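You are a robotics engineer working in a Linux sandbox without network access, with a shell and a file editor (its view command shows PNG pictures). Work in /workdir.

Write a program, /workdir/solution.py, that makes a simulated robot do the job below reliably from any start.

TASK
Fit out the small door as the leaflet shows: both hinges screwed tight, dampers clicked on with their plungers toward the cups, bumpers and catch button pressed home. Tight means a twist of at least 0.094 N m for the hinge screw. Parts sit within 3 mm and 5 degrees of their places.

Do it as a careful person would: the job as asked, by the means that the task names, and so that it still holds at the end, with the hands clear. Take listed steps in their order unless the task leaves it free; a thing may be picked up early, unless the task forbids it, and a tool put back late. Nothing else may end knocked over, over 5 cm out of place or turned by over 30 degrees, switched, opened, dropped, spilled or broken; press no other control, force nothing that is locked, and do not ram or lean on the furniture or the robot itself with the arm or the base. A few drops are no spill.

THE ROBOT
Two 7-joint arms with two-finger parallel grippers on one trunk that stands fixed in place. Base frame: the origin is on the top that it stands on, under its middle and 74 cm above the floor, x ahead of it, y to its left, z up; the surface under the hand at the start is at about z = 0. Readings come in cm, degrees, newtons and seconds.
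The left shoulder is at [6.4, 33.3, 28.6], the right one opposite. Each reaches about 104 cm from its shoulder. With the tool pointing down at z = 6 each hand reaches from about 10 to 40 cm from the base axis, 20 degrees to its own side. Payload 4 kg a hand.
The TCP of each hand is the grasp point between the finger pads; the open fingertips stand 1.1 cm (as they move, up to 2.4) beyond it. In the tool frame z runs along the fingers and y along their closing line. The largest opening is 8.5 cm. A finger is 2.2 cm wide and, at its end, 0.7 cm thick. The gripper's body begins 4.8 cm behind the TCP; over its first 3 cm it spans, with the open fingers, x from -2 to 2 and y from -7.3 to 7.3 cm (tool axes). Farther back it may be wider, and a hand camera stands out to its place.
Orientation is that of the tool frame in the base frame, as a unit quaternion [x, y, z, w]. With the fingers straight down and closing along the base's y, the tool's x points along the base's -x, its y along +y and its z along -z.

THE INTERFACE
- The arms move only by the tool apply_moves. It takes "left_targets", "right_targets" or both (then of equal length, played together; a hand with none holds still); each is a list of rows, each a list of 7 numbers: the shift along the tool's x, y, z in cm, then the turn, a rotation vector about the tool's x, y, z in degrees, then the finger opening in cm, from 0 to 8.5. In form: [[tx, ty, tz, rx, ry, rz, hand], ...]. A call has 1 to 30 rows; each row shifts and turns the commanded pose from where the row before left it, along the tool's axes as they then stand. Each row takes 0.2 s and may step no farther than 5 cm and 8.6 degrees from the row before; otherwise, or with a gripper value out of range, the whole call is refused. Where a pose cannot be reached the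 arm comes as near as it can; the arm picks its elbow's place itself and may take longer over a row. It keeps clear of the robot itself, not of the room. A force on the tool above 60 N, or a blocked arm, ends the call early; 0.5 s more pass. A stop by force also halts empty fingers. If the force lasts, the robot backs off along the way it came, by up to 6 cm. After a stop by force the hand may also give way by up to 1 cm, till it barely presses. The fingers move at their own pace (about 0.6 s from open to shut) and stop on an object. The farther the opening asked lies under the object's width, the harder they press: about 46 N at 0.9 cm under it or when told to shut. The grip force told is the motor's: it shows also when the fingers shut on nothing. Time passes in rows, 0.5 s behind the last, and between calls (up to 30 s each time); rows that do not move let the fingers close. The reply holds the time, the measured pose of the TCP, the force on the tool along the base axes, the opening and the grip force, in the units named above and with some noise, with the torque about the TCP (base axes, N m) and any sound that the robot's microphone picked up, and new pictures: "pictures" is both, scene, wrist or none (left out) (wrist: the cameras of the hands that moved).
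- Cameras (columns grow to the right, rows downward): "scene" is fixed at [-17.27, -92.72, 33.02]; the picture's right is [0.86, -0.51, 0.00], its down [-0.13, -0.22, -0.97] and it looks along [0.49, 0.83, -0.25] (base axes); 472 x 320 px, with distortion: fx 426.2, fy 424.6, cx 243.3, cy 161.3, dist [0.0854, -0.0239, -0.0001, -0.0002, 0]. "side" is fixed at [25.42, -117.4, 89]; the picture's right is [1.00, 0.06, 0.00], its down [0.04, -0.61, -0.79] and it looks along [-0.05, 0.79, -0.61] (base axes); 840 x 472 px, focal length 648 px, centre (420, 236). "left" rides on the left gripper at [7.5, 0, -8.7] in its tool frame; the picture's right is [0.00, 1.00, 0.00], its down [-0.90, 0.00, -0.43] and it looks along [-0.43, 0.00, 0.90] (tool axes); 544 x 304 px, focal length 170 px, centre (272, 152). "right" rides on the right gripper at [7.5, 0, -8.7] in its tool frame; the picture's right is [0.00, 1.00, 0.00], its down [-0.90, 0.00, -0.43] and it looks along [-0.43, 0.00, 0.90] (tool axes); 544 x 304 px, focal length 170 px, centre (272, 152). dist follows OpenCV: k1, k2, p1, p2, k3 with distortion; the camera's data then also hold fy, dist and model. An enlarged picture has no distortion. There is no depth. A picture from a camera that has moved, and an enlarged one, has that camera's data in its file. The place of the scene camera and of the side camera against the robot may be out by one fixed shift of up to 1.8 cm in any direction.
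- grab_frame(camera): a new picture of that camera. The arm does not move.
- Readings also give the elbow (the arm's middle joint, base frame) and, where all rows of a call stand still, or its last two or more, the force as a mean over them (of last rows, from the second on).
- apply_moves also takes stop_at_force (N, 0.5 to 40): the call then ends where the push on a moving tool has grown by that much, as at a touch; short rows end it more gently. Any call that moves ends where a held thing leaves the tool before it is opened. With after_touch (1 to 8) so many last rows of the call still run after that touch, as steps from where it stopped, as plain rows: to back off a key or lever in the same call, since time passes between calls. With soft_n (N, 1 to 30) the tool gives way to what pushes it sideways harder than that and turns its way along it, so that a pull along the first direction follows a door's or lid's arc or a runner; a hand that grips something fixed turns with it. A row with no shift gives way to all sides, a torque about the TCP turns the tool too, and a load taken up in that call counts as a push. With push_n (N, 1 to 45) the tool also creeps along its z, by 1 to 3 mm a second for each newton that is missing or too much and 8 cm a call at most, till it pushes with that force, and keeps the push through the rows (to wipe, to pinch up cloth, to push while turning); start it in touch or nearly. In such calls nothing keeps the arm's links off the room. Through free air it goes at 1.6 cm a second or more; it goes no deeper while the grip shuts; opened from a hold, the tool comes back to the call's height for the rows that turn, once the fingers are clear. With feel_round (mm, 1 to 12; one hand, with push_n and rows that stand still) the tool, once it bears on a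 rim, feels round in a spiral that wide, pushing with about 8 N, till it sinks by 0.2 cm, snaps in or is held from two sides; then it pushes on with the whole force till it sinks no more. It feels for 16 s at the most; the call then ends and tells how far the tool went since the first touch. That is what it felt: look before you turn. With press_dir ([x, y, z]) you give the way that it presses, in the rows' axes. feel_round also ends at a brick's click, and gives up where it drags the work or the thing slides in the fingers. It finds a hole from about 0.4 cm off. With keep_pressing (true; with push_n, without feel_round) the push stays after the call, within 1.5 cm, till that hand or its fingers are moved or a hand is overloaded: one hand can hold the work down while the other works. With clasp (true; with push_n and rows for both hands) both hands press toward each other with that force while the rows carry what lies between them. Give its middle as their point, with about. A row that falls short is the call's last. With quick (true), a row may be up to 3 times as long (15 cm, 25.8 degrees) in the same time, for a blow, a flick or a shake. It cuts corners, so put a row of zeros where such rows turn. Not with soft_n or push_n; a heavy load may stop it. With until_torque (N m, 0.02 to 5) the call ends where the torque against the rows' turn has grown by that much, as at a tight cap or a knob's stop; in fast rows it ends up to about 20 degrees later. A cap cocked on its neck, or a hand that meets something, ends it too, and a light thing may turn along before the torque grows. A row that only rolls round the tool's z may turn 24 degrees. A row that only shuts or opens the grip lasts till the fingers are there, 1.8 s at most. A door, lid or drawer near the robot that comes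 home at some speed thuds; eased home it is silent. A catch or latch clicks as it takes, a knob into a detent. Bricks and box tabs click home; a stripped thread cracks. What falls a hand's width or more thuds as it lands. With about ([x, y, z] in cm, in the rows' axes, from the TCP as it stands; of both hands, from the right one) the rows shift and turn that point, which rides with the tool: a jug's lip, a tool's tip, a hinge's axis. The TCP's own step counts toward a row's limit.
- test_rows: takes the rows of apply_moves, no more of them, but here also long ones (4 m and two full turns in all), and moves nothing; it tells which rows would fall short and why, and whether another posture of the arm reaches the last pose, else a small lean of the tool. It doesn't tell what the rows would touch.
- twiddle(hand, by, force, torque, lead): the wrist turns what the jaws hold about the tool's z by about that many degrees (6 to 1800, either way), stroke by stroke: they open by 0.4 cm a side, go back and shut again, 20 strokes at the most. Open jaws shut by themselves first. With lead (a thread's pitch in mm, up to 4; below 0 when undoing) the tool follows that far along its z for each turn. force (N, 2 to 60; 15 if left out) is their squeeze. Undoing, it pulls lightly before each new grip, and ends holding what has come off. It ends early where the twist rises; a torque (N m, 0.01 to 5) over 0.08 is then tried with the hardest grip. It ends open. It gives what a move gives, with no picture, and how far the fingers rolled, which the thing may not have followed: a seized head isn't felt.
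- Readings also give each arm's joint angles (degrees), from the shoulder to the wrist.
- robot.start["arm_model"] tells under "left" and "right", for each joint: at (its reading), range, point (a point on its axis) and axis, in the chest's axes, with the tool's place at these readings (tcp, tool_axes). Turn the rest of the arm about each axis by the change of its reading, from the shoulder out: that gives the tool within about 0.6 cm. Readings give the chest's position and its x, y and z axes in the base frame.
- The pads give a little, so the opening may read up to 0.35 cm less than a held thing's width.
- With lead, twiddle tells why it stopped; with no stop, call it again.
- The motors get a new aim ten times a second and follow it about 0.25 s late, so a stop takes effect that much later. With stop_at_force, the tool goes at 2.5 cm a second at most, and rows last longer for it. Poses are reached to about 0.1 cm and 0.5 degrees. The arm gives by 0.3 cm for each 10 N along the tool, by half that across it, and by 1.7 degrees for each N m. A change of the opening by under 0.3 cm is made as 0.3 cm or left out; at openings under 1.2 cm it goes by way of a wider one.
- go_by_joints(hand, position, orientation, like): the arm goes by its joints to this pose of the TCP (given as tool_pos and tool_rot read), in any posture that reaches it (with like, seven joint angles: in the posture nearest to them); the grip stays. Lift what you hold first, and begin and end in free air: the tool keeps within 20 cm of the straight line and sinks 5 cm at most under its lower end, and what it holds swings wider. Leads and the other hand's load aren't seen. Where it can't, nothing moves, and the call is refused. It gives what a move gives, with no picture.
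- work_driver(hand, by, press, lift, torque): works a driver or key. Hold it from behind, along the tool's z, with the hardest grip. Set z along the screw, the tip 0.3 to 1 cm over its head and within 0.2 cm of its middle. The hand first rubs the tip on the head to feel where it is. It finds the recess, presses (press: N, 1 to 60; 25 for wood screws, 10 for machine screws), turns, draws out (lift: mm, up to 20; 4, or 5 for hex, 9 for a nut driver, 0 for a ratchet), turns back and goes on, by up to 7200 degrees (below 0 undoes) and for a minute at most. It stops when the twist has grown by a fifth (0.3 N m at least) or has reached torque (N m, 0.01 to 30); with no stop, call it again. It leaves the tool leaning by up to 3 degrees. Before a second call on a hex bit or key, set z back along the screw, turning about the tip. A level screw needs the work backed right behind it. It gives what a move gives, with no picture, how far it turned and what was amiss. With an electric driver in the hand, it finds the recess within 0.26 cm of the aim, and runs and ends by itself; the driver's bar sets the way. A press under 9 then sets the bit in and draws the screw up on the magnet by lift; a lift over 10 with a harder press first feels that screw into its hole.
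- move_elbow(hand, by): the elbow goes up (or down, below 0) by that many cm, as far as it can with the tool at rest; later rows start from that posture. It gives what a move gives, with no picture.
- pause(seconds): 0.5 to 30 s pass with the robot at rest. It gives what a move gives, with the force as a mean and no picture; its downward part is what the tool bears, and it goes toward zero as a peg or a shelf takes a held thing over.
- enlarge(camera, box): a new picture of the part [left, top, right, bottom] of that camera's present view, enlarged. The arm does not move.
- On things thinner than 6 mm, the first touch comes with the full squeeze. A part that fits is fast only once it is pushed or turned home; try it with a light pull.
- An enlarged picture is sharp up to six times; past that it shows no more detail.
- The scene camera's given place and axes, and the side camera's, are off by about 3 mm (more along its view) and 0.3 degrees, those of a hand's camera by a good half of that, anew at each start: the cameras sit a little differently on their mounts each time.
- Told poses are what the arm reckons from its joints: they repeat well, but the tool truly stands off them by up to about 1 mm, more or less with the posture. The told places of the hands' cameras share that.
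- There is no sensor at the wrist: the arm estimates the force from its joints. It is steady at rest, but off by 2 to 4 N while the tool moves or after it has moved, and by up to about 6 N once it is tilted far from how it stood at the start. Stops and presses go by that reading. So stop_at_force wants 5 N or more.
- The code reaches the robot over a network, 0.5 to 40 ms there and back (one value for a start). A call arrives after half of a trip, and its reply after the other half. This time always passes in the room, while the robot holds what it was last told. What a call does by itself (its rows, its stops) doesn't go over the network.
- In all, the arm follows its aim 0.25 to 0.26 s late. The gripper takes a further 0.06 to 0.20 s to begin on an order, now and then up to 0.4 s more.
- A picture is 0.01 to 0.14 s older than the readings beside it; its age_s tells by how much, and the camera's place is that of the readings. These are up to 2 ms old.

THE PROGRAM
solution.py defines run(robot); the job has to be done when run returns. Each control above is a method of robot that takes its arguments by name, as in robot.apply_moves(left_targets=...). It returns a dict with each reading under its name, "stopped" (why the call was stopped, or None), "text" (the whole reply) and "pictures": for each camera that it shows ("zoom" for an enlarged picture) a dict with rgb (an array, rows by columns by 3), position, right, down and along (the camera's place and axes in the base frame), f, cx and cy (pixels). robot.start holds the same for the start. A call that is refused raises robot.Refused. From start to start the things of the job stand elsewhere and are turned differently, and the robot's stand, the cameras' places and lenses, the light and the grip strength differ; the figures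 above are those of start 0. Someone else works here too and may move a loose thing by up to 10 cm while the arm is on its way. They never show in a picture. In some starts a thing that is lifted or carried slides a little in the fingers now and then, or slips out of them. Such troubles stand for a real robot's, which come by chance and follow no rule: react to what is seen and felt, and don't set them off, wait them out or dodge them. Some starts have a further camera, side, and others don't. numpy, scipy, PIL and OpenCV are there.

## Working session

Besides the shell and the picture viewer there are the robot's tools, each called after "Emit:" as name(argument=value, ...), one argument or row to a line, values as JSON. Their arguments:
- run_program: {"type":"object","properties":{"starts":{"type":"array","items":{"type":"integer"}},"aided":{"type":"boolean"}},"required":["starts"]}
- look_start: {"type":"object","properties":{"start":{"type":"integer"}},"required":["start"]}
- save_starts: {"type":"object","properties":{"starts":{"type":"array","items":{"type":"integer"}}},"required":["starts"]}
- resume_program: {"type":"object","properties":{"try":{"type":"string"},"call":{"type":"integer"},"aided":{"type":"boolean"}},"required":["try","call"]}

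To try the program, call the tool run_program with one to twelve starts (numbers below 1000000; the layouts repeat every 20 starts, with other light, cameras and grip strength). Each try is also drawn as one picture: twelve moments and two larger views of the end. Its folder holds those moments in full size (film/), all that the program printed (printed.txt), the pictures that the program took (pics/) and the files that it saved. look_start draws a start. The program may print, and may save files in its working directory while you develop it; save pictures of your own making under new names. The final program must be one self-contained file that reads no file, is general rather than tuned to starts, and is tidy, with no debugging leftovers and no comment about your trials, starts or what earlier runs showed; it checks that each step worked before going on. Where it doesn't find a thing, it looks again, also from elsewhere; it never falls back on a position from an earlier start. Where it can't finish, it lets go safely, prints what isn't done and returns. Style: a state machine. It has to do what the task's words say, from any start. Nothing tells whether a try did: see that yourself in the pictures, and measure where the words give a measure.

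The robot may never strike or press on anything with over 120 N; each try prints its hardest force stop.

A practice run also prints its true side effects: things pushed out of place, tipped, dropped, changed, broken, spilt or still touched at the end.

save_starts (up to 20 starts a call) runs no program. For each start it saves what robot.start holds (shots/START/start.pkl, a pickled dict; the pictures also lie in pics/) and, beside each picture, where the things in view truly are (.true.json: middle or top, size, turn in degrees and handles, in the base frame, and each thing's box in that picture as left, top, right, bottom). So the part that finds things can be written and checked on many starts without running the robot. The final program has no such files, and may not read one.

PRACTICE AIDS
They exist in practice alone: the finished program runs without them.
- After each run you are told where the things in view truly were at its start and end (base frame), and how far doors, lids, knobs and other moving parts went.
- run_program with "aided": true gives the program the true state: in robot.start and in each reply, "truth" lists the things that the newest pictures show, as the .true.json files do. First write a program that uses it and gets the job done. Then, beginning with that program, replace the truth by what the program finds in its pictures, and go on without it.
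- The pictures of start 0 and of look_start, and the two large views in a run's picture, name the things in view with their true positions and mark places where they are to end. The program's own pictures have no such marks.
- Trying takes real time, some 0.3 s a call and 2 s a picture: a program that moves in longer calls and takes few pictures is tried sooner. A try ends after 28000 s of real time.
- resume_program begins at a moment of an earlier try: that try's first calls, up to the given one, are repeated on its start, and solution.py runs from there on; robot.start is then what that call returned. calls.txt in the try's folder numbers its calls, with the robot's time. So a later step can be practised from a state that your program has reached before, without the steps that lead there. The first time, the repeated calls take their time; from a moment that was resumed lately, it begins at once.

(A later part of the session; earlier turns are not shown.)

Emit:
run_program(
  starts=[4000,4001,4002,4003,4004,4005,4006,4007,4008,4009,4010,4011],
)

```text
start 4000: the program ran to its end; ended at 1988 s after 1741 calls; force stops 0; side effects: none; picture: runs/059_start4000/film.png
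truly, at the start (base frame, cm): small door middle [30.7, -7.3, 1.0], turned 90.0 degrees; soft-close hinge middle [37.8, 22.1, 2.4], turned -90.0 degrees; soft-close hinge middle [37.8, 13.7, 2.4], turned -90.0 degrees; clip-on damper middle [27.8, 22.1, 3.7], turned -90.0 degrees; clip-on damper middle [27.8, 13.7, 3.7], turned -90.0 degrees; hinge screw middle [23.5, -31.5, 2.3], turned -90.0 degrees; hinge screw middle [21.0, -51.3, 0.3], turned 180.0 degrees; hinge screw middle [16.1, -40.6, 0.3], turned 175.0 degrees; hinge screw middle [17.2, -44.6, 0.3], turned 119.0 degrees; push-in bumper middle [28.1, -47.3, 0.6], turned 173.0 degrees; push-in bumper middle [26.9, -28.1, 0.6], turned -40.0 degrees; catch button middle [28.8, -42.5, 2.3], turned -90.0 degrees; cross screwdriver middle [41.0, -46.0, 10.1], turned -104.0 degrees; electric cross screwdriver middle [42.9, -37.7, 15.9], turned -104.0 degrees; way bar (green end pushed in: it drives in; red: o middle [42.4, -37.5, 10.8], slid to 0.5 (shut -0.5, open 0.5); electric cross screwdriver shaft middle [43.0, -37.6, 5.5], turned to 0.0 degrees (shut 0.0, open 360.0)
truly, at the end (base frame, cm): small door middle [30.6, -7.2, 1.0], turned 90.0 degrees; soft-close hinge middle [42.3, -15.7, 2.2], turned 91.0 degrees; soft-close hinge middle [42.2, 1.3, 2.2], turned 91.0 degrees; clip-on damper middle [43.1, 1.3, 4.0], turned 91.0 degrees; clip-on damper middle [43.1, -15.7, 4.0], turned 91.0 degrees; hinge screw middle [38.8, -18.1, 1.6], turned 57.0 degrees; hinge screw middle [38.8, -13.3, 1.6], turned -4.0 degrees; hinge screw middle [38.7, 3.7, 1.6], turned 5.0 degrees; hinge screw middle [38.7, -1.1, 1.6], turned -156.0 degrees; push-in bumper middle [21.4, -19.8, 1.8], turned -62.0 degrees; push-in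 bumper middle [21.3, 5.2, 1.8], turned -82.0 degrees; catch button middle [21.3, -7.3, 1.8], turned -118.0 degrees; cross screwdriver middle [41.0, -46.0, 10.1], turned -103.0 degrees; electric cross screwdriver middle [42.8, -37.7, 15.9], turned -104.0 degrees; way bar (green end pushed in: it drives in; red: o middle [42.4, -37.5, 10.9], slid to 0.5 (shut -0.5, open 0.5); tool block middle [42.0, -41.7, 3.5], turned -103.0 degrees
truly, parts that move: way bar (green end pushed in: it drives in; red: o slides from -5 (shut) to 5 (open) mm: 5 at the start, 5 to 5 on the way, 5 at the end; electric cross screwdriver shaft turns from 0 (shut) to 360 (open) degrees: 0 at the start, -8262.9 to 0 on the way, -8262.9 at the end
fit: the hinge has moved in its cup
The door is fitted out.

start 4001: the program ran to its end; ended at 2468 s after 2195 calls; force stops 0; side effects: none; picture: runs/059_start4001/film.png
truly, at the start (base frame, cm): small door middle [31.0, -2.8, 1.0], turned -89.0 degrees; soft-close hinge middle [42.4, 30.7, 2.2], turned -48.0 degrees; soft-close hinge middle [34.7, 18.8, 2.4], turned -92.0 degrees; clip-on damper middle [25.0, 27.6, 3.7], turned -92.0 degrees; clip-on damper middle [24.7, 19.3, 3.7], turned -92.0 degrees; hinge screw middle [21.3, -43.7, 0.3], turned 118.0 degrees; hinge screw middle [16.5, -33.9, 0.3], turned 114.0 degrees; hinge screw middle [17.6, -43.7, 0.3], turned 29.0 degrees; hinge screw middle [18.5, -29.5, 0.3], turned -127.0 degrees; push-in bumper middle [29.1, -23.0, 0.6], turned 47.0 degrees; push-in bumper middle [32.9, -24.3, 0.6], turned 95.0 degrees; catch button middle [36.6, -31.4, 0.6], turned 100.0 degrees; electric cross screwdriver middle [41.5, -32.5, 15.9], turned -72.0 degrees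; way bar (green end pushed in: it drives in; red: o middle [41.0, -32.6, 10.8], slid to 0.5 (shut -0.5, open 0.5); cross screwdriver middle [44.3, -40.6, 10.1], turned -72.0 degrees; electric cross screwdriver shaft middle [41.5, -32.4, 5.5], turned to 0.0 degrees (shut 0.0, open 360.0)
truly, at the end (base frame, cm): small door middle [31.7, -3.4, 1.0], turned -89.0 degrees; soft-close hinge middle [19.9, 4.9, 2.2], turned -89.0 degrees; soft-close hinge middle [20.3, -12.2, 2.2], turned -88.0 degrees; clip-on damper middle [19.5, -12.2, 4.0], turned -88.0 degrees; clip-on damper middle [19.0, 4.9, 4.0], turned -89.0 degrees; push-in bumper middle [41.3, -15.6, 1.8], turned -80.0 degrees; push-in bumper middle [40.7, 9.4, 1.8], turned -35.0 degrees; catch button middle [41.0, -3.1, 1.8], turned -111.0 degrees; cross screwdriver middle [44.3, -40.5, 10.1], turned -71.0 degrees; electric cross screwdriver middle [41.5, -32.6, 15.9], turned -73.0 degrees; way bar (green end pushed in: it drives in; red: o middle [41.0, -32.6, 10.8], slid to 0.5 (shut -0.5, open 0.5); tool block middle [42.9, -36.4, 3.5], turned -72.0 degrees; electric cross screwdriver shaft middle [41.5, -32.4, 5.5], turned to -8249.3 degrees (shut 0.0, open 360.0); screw board middle [26.0, -32.5, 1.1], turned -90.0 degrees
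truly, parts that move: way bar (green end pushed in: it drives in; red: o slides from -5 (shut) to 5 (open) mm: 5 at the start, 5 to 5 on the way, 5 at the end; electric cross screwdriver shaft turns from 0 (shut) to 360 (open) degrees: 0 at the start, -8249.3 to 0 on the way, -8249.3 at the end
pick: the screw is not where it was
fit: the screw does not take hold
fit: the screw does not take hold
fit: the screw does not take hold
pick: the catch button did not come between the fingers
The door is fitted out.

start 4002: the program ran to its end; ended at 1775 s after 1595 calls; force stops 0; side effects: none; picture: runs/059_start4002/film.png
truly, at the start (base frame, cm): small door middle [28.5, -0.7, 1.0], turned -96.0 degrees; soft-close hinge middle [42.2, 35.5, 2.4], turned -88.0 degrees; soft-close hinge middle [42.5, 27.1, 2.4], turned -88.0 degrees; clip-on damper middle [32.2, 35.3, 3.7], turned -88.0 degrees; clip-on damper middle [32.4, 26.9, 3.7], turned -88.0 degrees; hinge screw middle [17.7, -26.7, 0.3], turned 71.0 degrees; hinge screw middle [22.8, -42.9, 0.3], turned -99.0 degrees; hinge screw middle [19.2, -30.0, 0.3], turned 28.0 degrees; hinge screw middle [24.1, -38.5, 0.3], turned -159.0 degrees; push-in bumper middle [32.6, -29.0, 0.6], turned -84.0 degrees; push-in bumper middle [28.8, -27.5, 2.3], turned -90.0 degrees; catch button middle [28.8, -32.5, 2.3], turned -90.0 degrees; electric cross screwdriver middle [42.6, -26.0, 15.9], turned -85.0 degrees; cross screwdriver middle [43.4, -34.5, 10.1], turned -85.0 degrees; way bar (green end pushed in: it drives in; red: o middle [42.1, -26.0, 10.8], slid to 0.5 (shut -0.5, open 0.5); electric cross screwdriver shaft middle [42.6, -25.9, 5.5], turned to 0.0 degrees (shut 0.0,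 open 360.0)
truly, at the end (base frame, cm): small door middle [28.3, -0.7, 1.0], turned -96.0 degrees; soft-close hinge middle [17.7, 9.1, 2.2], turned -97.0 degrees; soft-close hinge middle [15.7, -7.9, 2.2], turned -96.0 degrees; clip-on damper middle [14.9, -7.8, 4.0], turned -96.0 degrees; clip-on damper middle [16.8, 9.2, 4.0], turned -98.0 degrees; hinge screw middle [21.4, 11.0, 1.6], turned -68.0 degrees; hinge screw middle [20.9, 6.3, 1.6], turned -140.0 degrees; hinge screw middle [19.0, -10.6, 1.6], turned -178.0 degrees; hinge screw middle [19.5, -5.9, 1.6], turned 99.0 degrees; push-in bumper middle [36.1, -14.2, 1.8], turned -107.0 degrees; push-in bumper middle [38.9, 10.7, 1.8], turned -86.0 degrees; catch button middle [37.5, -1.8, 1.8], turned -86.0 degrees; cross screwdriver middle [43.4, -34.5, 10.1], turned -85.0 degrees; electric cross screwdriver middle [42.9, -26.0, 15.9], turned -85.0 degrees; way bar (green end pushed in: it drives in; red: o middle [42.3, -26.0, 10.9], slid to 0.5 (shut -0.5, open 0.5); hinge board middle [38.7, 31.2, 1.7], turned -88.0 degrees
truly, parts that move: way bar (green end pushed in: it drives in; red: o slides from -5 (shut) to 5 (open) mm: 5 at the start, 5 to 5 on the way, 5 at the end; electric cross screwdriver shaft turns from 0 (shut) to 360 (open) degrees: 0 at the start, -8301.8 to 0 on the way, -8301.8 at the end
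pick: the screw did not come between the fingers
pick: the screw did not come between the fingers
fit: the damper slipped out of the fingers
fit: the bumper slipped out of the fingers
The door is fitted out.

start 4003: the program ran to its end; ended at 7490 s after 5773 calls; force stops 0; side effects: none; picture: runs/059_start4003/film.png
truly, at the start (base frame, cm): small door middle [27.3, -0.6, 1.0], turned -92.0 degrees; soft-close hinge middle [36.4, 31.8, 2.4], turned -106.0 degrees; soft-close hinge middle [34.2, 23.7, 2.4], turned -106.0 degrees; clip-on damper middle [26.8, 34.5, 3.7], turned -106.0 degrees; clip-on damper middle [24.5, 26.4, 3.7], turned -106.0 degrees; hinge screw middle [17.3, -34.0, 0.3], turned 83.0 degrees; push-in bumper middle [32.9, -23.5, 0.6], turned -103.0 degrees; push-in bumper middle [28.8, -27.5, 2.3], turned -90.0 degrees; catch button middle [28.8, -32.5, 2.3], turned -90.0 degrees; electric cross screwdriver middle [42.9, -26.6, 15.9], turned -80.0 degrees; cross screwdriver middle [44.4, -35.0, 10.1], turned -80.0 degrees; way bar (green end pushed in: it drives in; red: o middle [42.4, -26.6, 10.8], slid to 0.5 (shut -0.5, open 0.5); electric cross screwdriver shaft middle [42.9, -26.5, 5.5], turned to 0.0 degrees (shut 0.0, open 360.0); tool block middle [43.7, -30.7, 3.5], turned -80.0 degrees; door leaflet middle [62.1, -1.5, 13.3], turned -91.0 degrees; hinge board middle [31.8, 28.7, 1.7], turned -106.0 degrees
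truly, at the end (base frame, cm): small door middle [23.1, 14.8, 1.0], turned 0.0 degrees; soft-close hinge middle [31.5, 3.1, 2.2], turned 0.0 degrees; soft-close hinge middle [14.5, 3.2, 2.2], turned 0.0 degrees; clip-on damper middle [14.5, 2.3, 4.0], turned 0.0 degrees; clip-on damper middle [29.3, 17.0, 2.9], turned 166.0 degrees; push-in bumper middle [32.9, -23.5, 0.6], turned -103.0 degrees; push-in bumper middle [28.8, -27.4, 2.3], turned -90.0 degrees; catch button middle [28.8, -32.4, 2.3], turned -90.0 degrees; cross screwdriver middle [44.4, -35.0, 10.1], turned -80.0 degrees; hinge board middle [31.3, 37.2, 1.7], turned -103.0 degrees; electric cross screwdriver middle [42.8, -26.7, 15.9], turned -81.0 degrees; way bar (green end pushed in: it drives in; red: o middle [42.3, -26.7, 10.8], slid to 0.5 (shut -0.5, open 0.5); tool block middle [43.6, -30.7, 3.5], turned -80.0 degrees; screw board middle [26.0, -27.4, 1.1], turned -90.0 degrees; electric cross screwdriver shaft middle [42.8, -26.6, 5.5], turned to -8360.6 degrees (shut 0.0, open 360.0)
truly, parts that move: way bar (green end pushed in: it drives in; red: o slides from -5 (shut) to 5 (open) mm: 5 at the start, 5 to 5 on the way, 5 at the end; electric cross screwdriver shaft turns from 0 (shut) to 360 (open) degrees: 0 at the start, -8360.6 to 0 on the way, -8360.6 at the end
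pass over: the left hand met something
pass over: the screw slipped out of the fingers
pick: the screw did not come between the fingers
pick: the screw did not come between the fingers
fit: the damper slipped out of the fingers
pick: the damper is not where it was
find: not found: damper
find: not found: damper
find: not found: damper
pick: the damper did not come between the fingers
pick: the damper is not where it was
find: not found: damper
pick: the damper is not where it was
find: not found: damper
pick: the damper is not where it was
pick: the damper is not where it was
pick: the damper is not where it was
pick: the damper is not where it was
pick: the damper is not where it was
find: not found: damper
Not done: damper 2, bumper 1, bumper 2, catch button 1

start 4004: the program ran to its end; ended at 1967 s after 1683 calls; force stops 0; side effects: none; picture: runs/059_start4004/film.png
truly, at the start (base frame, cm): small door middle [25.7, 5.6, 1.0], turned -174.0 degrees; soft-close hinge middle [30.5, 36.8, 2.4], turned -86.0 degrees; soft-close hinge middle [31.1, 28.4, 2.4], turned -86.0 degrees; clip-on damper middle [20.5, 36.1, 3.7], turned -86.0 degrees; clip-on damper middle [21.1, 27.7, 3.7], turned -86.0 degrees; hinge screw middle [12.3, -18.8, 0.3], turned 90.0 degrees; hinge screw middle [20.3, -36.5, 0.3], turned -55.0 degrees; hinge screw middle [13.9, -34.0, 0.3], turned 52.0 degrees; hinge screw middle [18.6, -33.4, 0.3], turned -67.0 degrees; push-in bumper middle [27.8, -21.0, 0.6], turned 10.0 degrees; push-in bumper middle [14.0, -15.1, 0.6], turned 2.0 degrees; catch button middle [29.6, -29.8, 0.8], turned 11.0 degrees; electric cross screwdriver middle [34.8, -19.8, 15.9], turned -93.0 degrees; cross screwdriver middle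 [34.5, -28.3, 10.1], turned -93.0 degrees; way bar (green end pushed in: it drives in; red: o middle [34.4, -19.7, 10.8], slid to 0.5 (shut -0.5, open 0.5); door leaflet middle [56.0, 5.6, 13.3], turned -86.0 degrees
truly, at the end (base frame, cm): small door middle [26.1, 5.6, 1.0], turned -175.0 degrees; soft-close hinge middle [33.5, 18.0, 2.2], turned -174.0 degrees; soft-close hinge middle [16.5, 16.4, 2.2], turned -175.0 degrees; clip-on damper middle [16.5, 17.2, 4.0], turned -176.0 degrees; clip-on damper middle [33.4, 18.8, 4.0], turned -174.0 degrees; push-in bumper middle [14.5, -4.8, 1.8], turned 70.0 degrees; push-in bumper middle [39.4, -2.5, 1.8], turned 117.0 degrees; catch button middle [27.0, -3.7, 1.8], turned -125.0 degrees; cross screwdriver middle [34.4, -28.3, 10.1], turned -93.0 degrees; hinge board middle [27.1, 32.3, 1.7], turned -86.0 degrees; electric cross screwdriver middle [34.8, -19.9, 15.9], turned -94.0 degrees; way bar (green end pushed in: it drives in; red: o middle [34.3, -19.8, 10.9], slid to 0.5 (shut -0.5, open 0.5); tool block middle [34.7, -24.0, 3.5], turned -93.0 degrees
truly, parts that move: way bar (green end pushed in: it drives in; red: o slides from -5 (shut) to 5 (open) mm: 5 at the start, 5 to 5 on the way, 5 at the end; electric cross screwdriver shaft turns from 0 (shut) to 360 (open) degrees: 0 at the start, -6184.8 to 0 on the way, -6184.8 at the end
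The door is fitted out.

start 4005: the program ran to its end; ended at 2111 s after 1867 calls; force stops 0; side effects: none; picture: runs/059_start4005/film.png
truly, at the start (base frame, cm): small door middle [36.2, -1.8, 1.0], turned -90.0 degrees; soft-close hinge middle [42.9, 33.4, 2.2], turned -115.0 degrees; soft-close hinge middle [33.7, 25.9, 2.4], turned -107.0 degrees; clip-on damper middle [26.6, 36.9, 3.7], turned -107.0 degrees; clip-on damper middle [24.1, 28.9, 3.7], turned -107.0 degrees; hinge screw middle [17.4, -33.5, 0.3], turned 75.0 degrees; hinge screw middle [21.1, -37.8, 0.3], turned -71.0 degrees; hinge screw middle [22.5, -41.8, 0.3], turned -24.0 degrees; hinge screw middle [18.7, -25.0, 0.3], turned 69.0 degrees; push-in bumper middle [32.4, -26.3, 0.6], turned 171.0 degrees; push-in bumper middle [20.0, -18.7, 0.6], turned -127.0 degrees; catch button middle [27.7, -39.2, 0.8], turned -148.0 degrees; electric cross screwdriver middle [44.6, -24.4, 15.9], turned -104.0 degrees; cross screwdriver middle [42.6, -32.7, 10.1], turned -104.0 degrees; way bar (green end pushed in: it drives in; red: o middle [44.2, -24.3, 10.8], slid to 0.5 (shut -0.5, open 0.5); electric cross screwdriver shaft middle [44.7, -24.4, 5.5], turned to 0.0 degrees (shut 0.0, open 360.0)
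truly, at the end (base frame, cm): small door middle [36.1, -1.7, 1.0], turned -91.0 degrees; soft-close hinge middle [24.7, 7.1, 2.2], turned -92.0 degrees; soft-close hinge middle [24.3, -10.0, 2.2], turned -90.0 degrees; clip-on damper middle [23.8, 7.1, 4.0], turned -91.0 degrees; clip-on damper middle [23.4, -10.0, 4.0], turned -90.0 degrees; hinge screw middle [27.9, -7.6, 1.6], turned 47.0 degrees; hinge screw middle [27.8, -12.4, 1.6], turned -56.0 degrees; hinge screw middle [28.2, 9.4, 1.6], turned 95.0 degrees; hinge screw middle [28.1, 4.6, 1.6], turned 14.0 degrees; push-in bumper middle [45.1, -14.3, 1.8], turned -20.0 degrees; push-in bumper middle [45.7, 10.6, 1.8], turned -116.0 degrees; catch button middle [45.4, -1.8, 1.8], turned -178.0 degrees; cross screwdriver middle [42.6, -32.7, 10.1], turned -104.0 degrees; electric cross screwdriver middle [44.9, -24.5, 15.9], turned -105.0 degrees; hinge board middle [31.4, 31.0, 1.7], turned -107.0 degrees; way bar (green end pushed in: it drives in; red: o middle [44.3, -24.3, 10.9], slid to 0.5 (shut -0.5, open 0.5)
truly, parts that move: way bar (green end pushed in: it drives in; red: o slides from -5 (shut) to 5 (open) mm: 5 at the start, 5 to 5 on the way, 5 at the end; electric cross screwdriver shaft turns from 0 (shut) to 360 (open) degrees: 0 at the start, -8164.1 to 0 on the way, -8164.1 at the end
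fit: the hinge slipped out of the fingers
pass over: the screw is not where the right hand should hold it
pick: the screw did not come between the fingers
fit: the screw has fallen out of its hole
fit: the bumper does not go in
The door is fitted out.

start 4006: the program ran to its end; ended at 3034 s after 2526 calls; force stops 0; side effects: none; picture: runs/059_start4006/film.png
truly, at the start (base frame, cm): small door middle [25.7, -1.2, 1.0], turned -12.0 degrees; soft-close hinge middle [34.8, 33.2, 2.4], turned -79.0 degrees; soft-close hinge middle [36.4, 24.9, 2.4], turned -79.0 degrees; clip-on damper middle [25.0, 31.2, 3.7], turned -79.0 degrees; clip-on damper middle [26.6, 23.0, 3.7], turned -79.0 degrees; hinge screw middle [18.3, -22.5, 0.3], turned -96.0 degrees; hinge screw middle [25.5, -39.0, 0.3], turned -95.0 degrees; hinge screw middle [18.1, -23.9, 0.3], turned 82.0 degrees; hinge screw middle [18.0, -41.5, 0.3], turned -92.0 degrees; push-in bumper middle [28.8, -22.5, 2.3], turned -90.0 degrees; push-in bumper middle [32.1, -31.7, 0.6], turned 101.0 degrees; catch button middle [28.8, -15.7, 0.8], turned -167.0 degrees; electric cross screwdriver middle [43.0, -27.4, 15.9], turned -104.0 degrees; cross screwdriver middle [41.1, -35.7, 10.1], turned -104.0 degrees; way bar (green end pushed in: it drives in; red: o middle [42.6, -27.2, 10.8], slid to 0.5 (shut -0.5, open 0.5); electric cross screwdriver shaft middle [43.1, -27.3, 5.5], turned to 0.0 degrees (shut 0.0, open 360.0)
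truly, at the end (base frame, cm): small door middle [25.5, -0.8, 1.0], turned -13.0 degrees; soft-close hinge middle [31.2, -14.0, 2.2], turned -13.0 degrees; soft-close hinge middle [14.7, -10.2, 2.2], turned -13.0 degrees; clip-on damper middle [31.1, -14.8, 4.0], turned -13.0 degrees; clip-on damper middle [14.5, -11.1, 4.0], turned -12.0 degrees; catch button middle [27.6, 8.3, 1.8], turned -70.0 degrees; cross screwdriver middle [41.1, -35.7, 10.1], turned -104.0 degrees; electric cross screwdriver middle [43.0, -27.1, 15.9], turned -104.0 degrees; way bar (green end pushed in: it drives in; red: o middle [42.6, -27.0, 10.8], slid to 0.5 (shut -0.5, open 0.5); tool block middle [42.1, -31.4, 3.5], turned -104.0 degrees; hinge board middle [32.0, 28.4, 1.7], turned -79.0 degrees; screw board middle [25.7, -27.5, 1.1], turned -92.0 degrees; electric cross screwdriver shaft middle [43.1, -27.3, 5.5], turned to -8389.1 degrees (shut 0.0, open 360.0)
truly, parts that move: way bar (green end pushed in: it drives in; red: o slides from -5 (shut) to 5 (open) mm: 5 at the start, 5 to 5 on the way, 5 at the end; electric cross screwdriver shaft turns from 0 (shut) to 360 (open) degrees: 0 at the start, -8389.1 to 0 on the way, -8389.1 at the end
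pick: the screw slipped out of the fingers
seek: the left arm was held up on its way
fit: the screw does not take hold
fit: the screw does not take hold
fit: the damper does not go in
fit: the bumper slipped out of the fingers
pick: the bumper is not where it was
set down: the bumper slipped out of the fingers
The door is fitted out.

start 4007: the program ran to its end; ended at 2260 s after 1979 calls; force stops 1, the hardest at 60 N; side effects: none; picture: runs/059_start4007/film.png
truly, at the start (base frame, cm): small door middle [37.6, 1.4, 1.0], turned -93.0 degrees; soft-close hinge middle [37.8, 34.3, 2.4], turned -89.0 degrees; soft-close hinge middle [37.9, 25.9, 2.4], turned -89.0 degrees; clip-on damper middle [27.8, 34.1, 3.7], turned -89.0 degrees; clip-on damper middle [27.9, 25.7, 3.7], turned -89.0 degrees; hinge screw middle [21.6, -38.7, 0.3], turned 109.0 degrees; hinge screw middle [16.8, -30.2, 0.3], turned -29.0 degrees; hinge screw middle [25.7, -38.2, 0.3], turned -84.0 degrees; hinge screw middle [16.3, -23.7, 0.3], turned -154.0 degrees; push-in bumper middle [28.0, -37.1, 0.6], turned -15.0 degrees; push-in bumper middle [24.4, -17.6, 0.6], turned -136.0 degrees; catch button middle [28.8, -32.5, 2.3], turned -90.0 degrees; electric cross screwdriver middle [42.1, -22.8, 15.9], turned -101.0 degrees; cross screwdriver middle [40.6, -31.2, 10.1], turned -101.0 degrees; way bar (green end pushed in: it drives in; red: o middle [41.7, -22.7, 10.8], slid to 0.5 (shut -0.5, open 0.5); electric cross screwdriver shaft middle [42.2, -22.8, 5.5], turned to 0.0 degrees (shut 0.0, open 360.0)
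truly, at the end (base frame, cm): small door middle [36.7, 0.8, 1.0], turned -94.0 degrees; soft-close hinge middle [25.7, 10.1, 2.2], turned -94.0 degrees; soft-close hinge middle [24.4, -6.9, 2.2], turned -93.0 degrees; clip-on damper middle [24.9, 10.1, 4.0], turned -94.0 degrees; clip-on damper middle [23.6, -6.8, 4.0], turned -93.0 degrees; hinge screw middle [29.1, 7.5, 1.6], turned 37.0 degrees; hinge screw middle [28.1, -4.7, 1.6], turned 76.0 degrees; hinge screw middle [27.8, -9.5, 1.6], turned -53.0 degrees; hinge screw middle [29.4, 12.3, 1.6], turned 59.0 degrees; push-in bumper middle [45.0, -12.4, 1.8], turned -83.0 degrees; push-in bumper middle [46.9, 12.5, 1.8], turned -65.0 degrees; catch button middle [46.0, 0.1, 1.8], turned -84.0 degrees; cross screwdriver middle [40.6, -31.2, 10.1], turned -100.0 degrees; electric cross screwdriver middle [42.0, -22.9, 15.9], turned -101.0 degrees; hinge board middle [34.2, 30.0, 1.7], turned -89.0 degrees; way bar (green end pushed in: it drives in; red: o middle [41.5, -22.8, 10.8], slid to 0.5 (shut -0.5, open 0.5)
truly, parts that move: way bar (green end pushed in: it drives in; red: o slides from -5 (shut) to 5 (open) mm: 5 at the start, 5 to 5 on the way, 5 at the end; electric cross screwdriver shaft turns from 0 (shut) to 360 (open) degrees: 0 at the start, -8260.6 to 0 on the way, -8260.6 at the end
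pass over: the screw is not where the right hand should hold it
pass over: the screw is not where the right hand should hold it
pick: the screw did not come between the fingers
pick: the screw did not come between the fingers
pick: the screw did not come between the fingers
pick: the screw did not come between the fingers
pick: the screw did not come between the fingers
pick: the screw did not come between the fingers
fit: the screw does not take hold
The door is fitted out.

start 4008: the program ran to its end; ended at 1982 s after 1750 calls; force stops 0; side effects: none; picture: runs/059_start4008/film.png
truly, at the start (base frame, cm): small door middle [29.0, 1.4, 1.0], turned 12.0 degrees; soft-close hinge middle [38.0, 32.3, 2.4], turned -82.0 degrees; soft-close hinge middle [39.2, 24.0, 2.4], turned -82.0 degrees; clip-on damper middle [28.1, 30.9, 3.7], turned -82.0 degrees; clip-on damper middle [29.3, 22.6, 3.7], turned -82.0 degrees; hinge screw middle [20.1, -39.4, 0.3], turned -153.0 degrees; hinge screw middle [17.4, -40.3, 0.3], turned -172.0 degrees; push-in bumper middle [27.7, -18.0, 0.6], turned 167.0 degrees; push-in bumper middle [28.5, -37.0, 0.6], turned -28.0 degrees; catch button middle [28.8, -32.5, 2.3], turned -90.0 degrees; electric cross screwdriver middle [42.5, -20.1, 15.9], turned -90.0 degrees; cross screwdriver middle [42.6, -28.7, 10.1], turned -90.0 degrees; way bar (green end pushed in: it drives in; red: o middle [42.0, -20.1, 10.8], slid to 0.5 (shut -0.5, open 0.5); door leaflet middle [60.6, 5.5, 13.3], turned -87.0 degrees; electric cross screwdriver shaft middle [42.6, -20.1, 5.5], turned to 0.0 degrees (shut 0.0, open 360.0); tool block middle [42.6, -24.3, 3.5], turned -90.0 degrees
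truly, at the end (base frame, cm): small door middle [28.9, 1.3, 1.0], turned 10.0 degrees; soft-close hinge middle [39.4, -8.7, 2.2], turned 10.0 degrees; soft-close hinge middle [22.7, -11.7, 2.2], turned 11.0 degrees; clip-on damper middle [39.5, -9.5, 4.0], turned 11.0 degrees; clip-on damper middle [22.8, -12.5, 4.0], turned 11.0 degrees; push-in bumper middle [15.0, 8.2, 1.8], turned -99.0 degrees; catch button middle [27.3, 10.4, 1.8], turned -83.0 degrees; cross screwdriver middle [42.6, -28.7, 10.1], turned -90.0 degrees; electric cross screwdriver middle [42.4, -20.2, 15.9], turned -90.0 degrees; screw board middle [25.9, -27.5, 1.1], turned -91.0 degrees; hinge board middle [35.0, 27.6, 1.7], turned -82.0 degrees
truly, parts that move: way bar (green end pushed in: it drives in; red: o slides from -5 (shut) to 5 (open) mm: 5 at the start, 5 to 5 on the way, 5 at the end; electric cross screwdriver shaft turns from 0 (shut) to 360 (open) degrees: 0 at the start, -8218.2 to 0 on the way, -8218.2 at the end
fit: the screw does not take hold
fit: the left arm finds no place to look from
set down: there is no room to put the screw down
pick: the screw did not come between the fingers
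The door is fitted out.

start 4009: the program ran to its end; ended at 1942 s after 1687 calls; force stops 0; side effects: none; picture: runs/059_start4009/film.png
truly, at the start (base frame, cm): small door middle [36.2, 1.0, 1.0], turned -82.0 degrees; soft-close hinge middle [40.2, 35.3, 2.4], turned -77.0 degrees; soft-close hinge middle [42.0, 27.1, 2.4], turned -77.0 degrees; clip-on damper middle [30.4, 33.1, 3.7], turned -77.0 degrees; clip-on damper middle [32.2, 24.9, 3.7], turned -77.0 degrees; hinge screw middle [17.8, -29.7, 0.3], turned 83.0 degrees; hinge screw middle [24.5, -40.6, 0.3], turned -130.0 degrees; hinge screw middle [17.6, -33.6, 0.3], turned -86.0 degrees; hinge screw middle [19.4, -42.2, 0.3], turned -19.0 degrees; push-in bumper middle [19.8, -20.7, 0.6], turned -88.0 degrees; push-in bumper middle [28.8, -27.5, 2.3], turned -90.0 degrees; catch button middle [32.2, -24.1, 0.6], turned 167.0 degrees; cross screwdriver middle [42.7, -32.0, 10.1], turned -77.0 degrees; electric cross screwdriver middle [40.7, -23.7, 15.9], turned -77.0 degrees; way bar (green end pushed in: it drives in; red: o middle [40.2, -23.8, 10.8], slid to 0.5 (shut -0.5, open 0.5); electric cross screwdriver shaft middle [40.7, -23.6, 5.5], turned to 0.0 degrees (shut 0.0, open 360.0)
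truly, at the end (base frame, cm): small door middle [36.5, 0.8, 1.0], turned -82.0 degrees; soft-close hinge middle [23.8, 7.5, 2.2], turned -81.0 degrees; soft-close hinge middle [26.3, -9.3, 2.2], turned -82.0 degrees; clip-on damper middle [25.4, -9.4, 4.0], turned -82.0 degrees; clip-on damper middle [23.0, 7.4, 4.0], turned -81.0 degrees; hinge screw middle [30.1, -11.1, 1.6], turned 164.0 degrees; hinge screw middle [26.9, 10.4, 1.6], turned 102.0 degrees; hinge screw middle [29.4, -6.4, 1.6], turned 148.0 degrees; hinge screw middle [27.6, 5.7, 1.6], turned -174.0 degrees; push-in bumper middle [47.5, -10.2, 1.8], turned 89.0 degrees; push-in bumper middle [43.9, 14.5, 1.8], turned -97.0 degrees; catch button middle [45.7, 2.2, 1.8], turned -176.0 degrees; cross screwdriver middle [42.6, -32.0, 10.1], turned -77.0 degrees; electric cross screwdriver middle [40.6, -23.8, 15.9], turned -78.0 degrees; way bar (green end pushed in: it drives in; red: o middle [40.2, -23.8, 10.8], slid to 0.5 (shut -0.5, open 0.5); hinge board middle [37.5, 30.4, 1.7], turned -77.0 degrees
truly, parts that move: way bar (green end pushed in: it drives in; red: o slides from -5 (shut) to 5 (open) mm: 5 at the start, 5 to 5 on the way, 5 at the end; electric cross screwdriver shaft turns from 0 (shut) to 360 (open) degrees: 0 at the start, -8146.6 to 0 on the way, -8146.6 at the end
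pick: the screw did not come between the fingers
pick: the left hand met something
fit: the screw does not take hold
The door is fitted out.

start 4010: the program ran to its end; ended at 983 s after 757 calls; force stops 0; side effects: none; picture: runs/059_start4010/film.png
truly, at the start (base frame, cm): small door middle [29.2, 1.4, 1.0], turned 178.0 degrees; soft-close hinge middle [31.0, 39.1, 2.4], turned -105.0 degrees; soft-close hinge middle [34.7, 27.1, 2.2], turned -114.0 degrees; clip-on damper middle [21.3, 41.7, 3.7], turned -105.0 degrees; clip-on damper middle [19.1, 33.6, 3.7], turned -105.0 degrees; hinge screw middle [11.8, -23.4, 0.3], turned -123.0 degrees; hinge screw middle [17.0, -34.6, 0.3], turned -73.0 degrees; hinge screw middle [14.9, -37.2, 0.4], turned 14.0 degrees; hinge screw middle [11.6, -16.1, 0.3], turned 165.0 degrees; push-in bumper middle [27.4, -25.2, 0.6], turned 26.0 degrees; push-in bumper middle [23.8, -22.5, 2.3], turned -90.0 degrees; catch button middle [21.9, -34.9, 0.8], turned 82.0 degrees; electric cross screwdriver middle [38.0, -21.6, 15.9], turned -105.0 degrees; way bar (green end pushed in: it drives in; red: o middle [37.5, -21.4, 10.8], slid to 0.5 (shut -0.5, open 0.5); cross screwdriver middle [35.8, -29.8, 10.1], turned -105.0 degrees; electric cross screwdriver shaft middle [38.1, -21.5, 5.5], turned to 0.0 degrees (shut 0.0, open 360.0)
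truly, at the end (base frame, cm): small door middle [29.2, 1.4, 1.0], turned 178.0 degrees; soft-close hinge middle [38.0, 12.7, 2.1], turned 179.0 degrees; soft-close hinge middle [21.1, 13.3, 2.1], turned 178.0 degrees; clip-on damper middle [21.3, 41.7, 3.7], turned -105.0 degrees; clip-on damper middle [19.1, 33.6, 3.7], turned -105.0 degrees; hinge screw middle [14.9, -34.6, 0.3], turned -92.0 degrees; hinge screw middle [10.9, -15.5, 0.3], turned 172.0 degrees; push-in bumper middle [27.4, -25.2, 0.6], turned 26.0 degrees; push-in bumper middle [23.8, -22.5, 2.3], turned -90.0 degrees; catch button middle [21.9, -34.9, 0.8], turned 82.0 degrees; screw board middle [21.0, -22.5, 1.1], turned -90.0 degrees; cross screwdriver middle [35.8, -29.8, 10.1], turned -105.0 degrees; tool block middle [37.0, -25.6, 3.5], turned -105.0 degrees; electric cross screwdriver shaft middle [38.1, -21.5, 5.5], turned to 0.0 degrees (shut 0.0, open 360.0); way bar (green end pushed in: it drives in; red: o middle [37.5, -21.4, 10.8], slid to 0.5 (shut -0.5, open 0.5); electric cross screwdriver middle [38.0, -21.6, 15.9], turned -105.0 degrees
truly, parts that move: way bar (green end pushed in: it drives in; red: o slides from -5 (shut) to 5 (open) mm: 5 at the start, 5 to 5 on the way, 5 at the end; electric cross screwdriver shaft turns from 0 (shut) to 360 (open) degrees: 0 at the start, 0 to 0 on the way, 0 at the end
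pick: the hinge slipped out of the fingers
pick: the screw is not where it was
pick: the screw did not come between the fingers
pick: the screw did not come between the fingers
pick: the screw did not come between the fingers
seek: 40.268271330558704 is not a number from -40 to 40
find: 40.268271330558704 is not a number from -40 to 40
pick: 40.268271330558704 is not a number from -40 to 40
pick: 40.268271330558704 is not a number from -40 to 40
pick: 40.268271330558704 is not a number from -40 to 40
pick: 40.268271330558704 is not a number from -40 to 40
pick: 40.268271330558704 is not a number from -40 to 40
pick: 40.268271330558704 is not a number from -40 to 40
pick: 40.268271330558704 is not a number from -40 to 40
pick: 40.268271330558704 is not a number from -40 to 40
pick: 40.268271330558704 is not a number from -40 to 40
pick: 40.268271330558704 is not a number from -40 to 40
pick: 40.268271330558704 is not a number from -40 to 40
pick: 40.268271330558704 is not a number from -40 to 40
pick: 40.268271330558704 is not a number from -40 to 40
finish: 40.268271330558704 is not a number from -40 to 40
finish: 40.268271330558704 is not a number from -40 to 40
finish: 40.268271330558704 is not a number from -40 to 40
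Not done: screw 3, screw 4, screw 1, screw 2, damper 1, damper 2, bumper 1, bumper 2, catch button 1

start 4011: the program ran to its end; ended at 1979 s after 1729 calls; force stops 0; side effects: none; picture: runs/059_start4011/film.png
truly, at the start (base frame, cm): small door middle [29.8, 0.5, 1.0], turned -83.0 degrees; soft-close hinge middle [31.7, 33.7, 2.4], turned -85.0 degrees; soft-close hinge middle [32.4, 25.3, 2.4], turned -85.0 degrees; clip-on damper middle [21.7, 32.8, 3.7], turned -85.0 degrees; clip-on damper middle [22.5, 24.4, 3.7], turned -85.0 degrees; hinge screw middle [17.8, -40.7, 0.3], turned -153.0 degrees; hinge screw middle [11.4, -40.7, 0.3], turned -147.0 degrees; hinge screw middle [14.0, -24.7, 0.3], turned 112.0 degrees; push-in bumper middle [27.4, -18.4, 0.6], turned 30.0 degrees; push-in bumper middle [20.5, -37.2, 0.6], turned 157.0 degrees; catch button middle [29.8, -23.4, 0.8], turned -174.0 degrees; cross screwdriver middle [34.7, -31.9, 10.1], turned -88.0 degrees; electric cross screwdriver middle [34.2, -23.4, 15.9], turned -88.0 degrees; door leaflet middle [55.1, -1.9, 13.3], turned -90.0 degrees; way bar (green end pushed in: it drives in; red: o middle [33.8, -23.4, 10.8], slid to 0.5 (shut -0.5, open 0.5); electric cross screwdriver shaft middle [34.3, -23.3, 5.5], turned to 0.0 degrees (shut 0.0, open 360.0)
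truly, at the end (base frame, cm): small door middle [29.4, 0.5, 1.0], turned -82.0 degrees; soft-close hinge middle [19.0, -9.5, 2.2], turned -81.0 degrees; soft-close hinge middle [16.7, 7.3, 2.2], turned -83.0 degrees; clip-on damper middle [18.2, -9.7, 4.0], turned -81.0 degrees; clip-on damper middle [15.9, 7.2, 4.0], turned -83.0 degrees; hinge screw middle [20.5, 5.4, 1.6], turned 6.0 degrees; hinge screw middle [22.2, -6.7, 1.6], turned -50.0 degrees; push-in bumper middle [40.3, -10.7, 1.8], turned 107.0 degrees; push-in bumper middle [36.9, 14.1, 1.8], turned 86.0 degrees; catch button middle [38.6, 1.7, 1.8], turned -25.0 degrees; cross screwdriver middle [34.7, -31.9, 10.1], turned -87.0 degrees; electric cross screwdriver middle [34.0, -23.1, 15.9], turned -87.0 degrees; way bar (green end pushed in: it drives in; red: o middle [33.6, -23.2, 10.8], slid to 0.5 (shut -0.5, open 0.5); hinge board middle [28.4, 29.2, 1.7], turned -85.0 degrees; tool block middle [34.5, -27.6, 3.5], turned -87.0 degrees; screw board middle [20.9, -27.7, 1.1], turned -91.0 degrees
truly, parts that move: way bar (green end pushed in: it drives in; red: o slides from -5 (shut) to 5 (open) mm: 5 at the start, 5 to 5 on the way, 5 at the end; electric cross screwdriver shaft turns from 0 (shut) to 360 (open) degrees: 0 at the start, -8398.5 to 0 on the way, -8398.5 at the end
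press: damper 1 does not snap home
The door is fitted out.
```

```bash
cd /workdir; cp solution.py /tmp/solution_059.py; ls runs/059_start4003 | head; ls runs/059_start4003/pics | wc -l; tail -12 runs/059_start4010/calls.txt; ls runs/059_start4003/film
```

```text
calls.txt
film
film.png
pics
printed.txt
solution.py
2544
725 940.8 s apply_moves
726 941.5 s apply_moves
727 942.2 s apply_moves
728 942.9 s apply_moves
729 943.6 s apply_moves
730 944.3 s apply_moves
731 945.0 s apply_moves
732 946.1 s apply_moves
733 947.2 s apply_moves
734 962.9 s apply_moves
735 966.3 s apply_moves
736 977.5 s apply_moves
00_0s.png
01_144s.png
02_297s.png
03_714s.png
04_1222s.png
05_1850s.png
06_2532s.png
07_3454s.png
08_4251s.png
09_5224s.png
10_6109s.png
11_7490s.png
```

```bash
cd /workdir; grep -n "raise_elbow" -A28 src/b_arm.py | head -120; wc -l src/*.py; cat runs/059_start4003/printed.txt
```

```text
222:    def raise_elbow(self):
223-        """Takes the elbow up again where it has sunk to one side."""
224-        sunk = self.kin.posture([self.goal])[2][0, 2] - self.reading("elbow")[2]
225-        if sunk > 1.5:
226-            self.take(self.robot.move_elbow(hand=self.name, by=float(sunk)))
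227-
228-    def swing_to(self, pose, joints):
229-        """Goes to a pose by the joints; tells whether it could."""
230-        try:
231-            self.reply = self.robot.go_by_joints(
232-                hand=self.name, position=pose.pos.tolist(), like=joints.tolist(),
233-                orientation=Rotation.from_matrix(pose.rot).as_quat().tolist())
234-        except self.robot.Refused:
235-            return False
236-        self.take(self.reply)
237-        return self.off(pose)[0] < 1.0
238-
239-    def swing_in_stages(self, pose, joints):
240-        """The same in short stages, with the arm drawn up high while the wrist turns and flips over."""
241-        now = self.joints
242-        bend, new_bend = 25.0 * np.sign([now[5], joints[5]])
243-        wrists = now[4:], (now[4], bend, now[6]), (joints[4], bend, joints[6]), (joints[4], new_bend, joints[6]), joints[4:]
244-        marks = [now] + [np.r_[25.0, -20.0, 0.0, 115.0, wrist] for wrist in wrists] + [joints]
245-        stages = [stage for a, b in zip(marks, marks[1:]) for stage in np.linspace(a, b, 2 + int(np.abs(b - a).max() / 55.0))[1:]]
246-        return all(self.swing_to(self.kin.forward(stage)[0], stage) for stage in stages[:-1]) and self.swing_to(pose, joints)
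   149 src/a_core.py
   246 src/b_arm.py
   186 src/c_shapes.py
   169 src/d_eye.py
    95 src/e_door.py
   149 src/f_fit.py
   138 src/g_find.py
   153 src/h_pegs.py
   243 src/h_things.py
   317 src/i_room.py
   111 src/j_survey.py
   105 src/j_track.py
   257 src/k_handle.py
   264 src/l_fit.py
    99 src/l_screw.py
    59 src/l_sweep.py
   231 src/m_job.py
  2971 total
pass over: the left hand met something
pass over: the screw slipped out of the fingers
pick: the screw did not come between the fingers
pick: the screw did not come between the fingers
fit: the damper slipped out of the fingers
pick: the damper is not where it was
find: not found: damper
find: not found: damper
find: not found: damper
pick: the damper did not come between the fingers
pick: the damper is not where it was
find: not found: damper
pick: the damper is not where it was
find: not found: damper
pick: the damper is not where it was
pick: the damper is not where it was
pick: the damper is not where it was
pick: the damper is not where it was
pick: the damper is not where it was
find: not found: damper
Not done: damper 2, bumper 1, bumper 2, catch button 1
```

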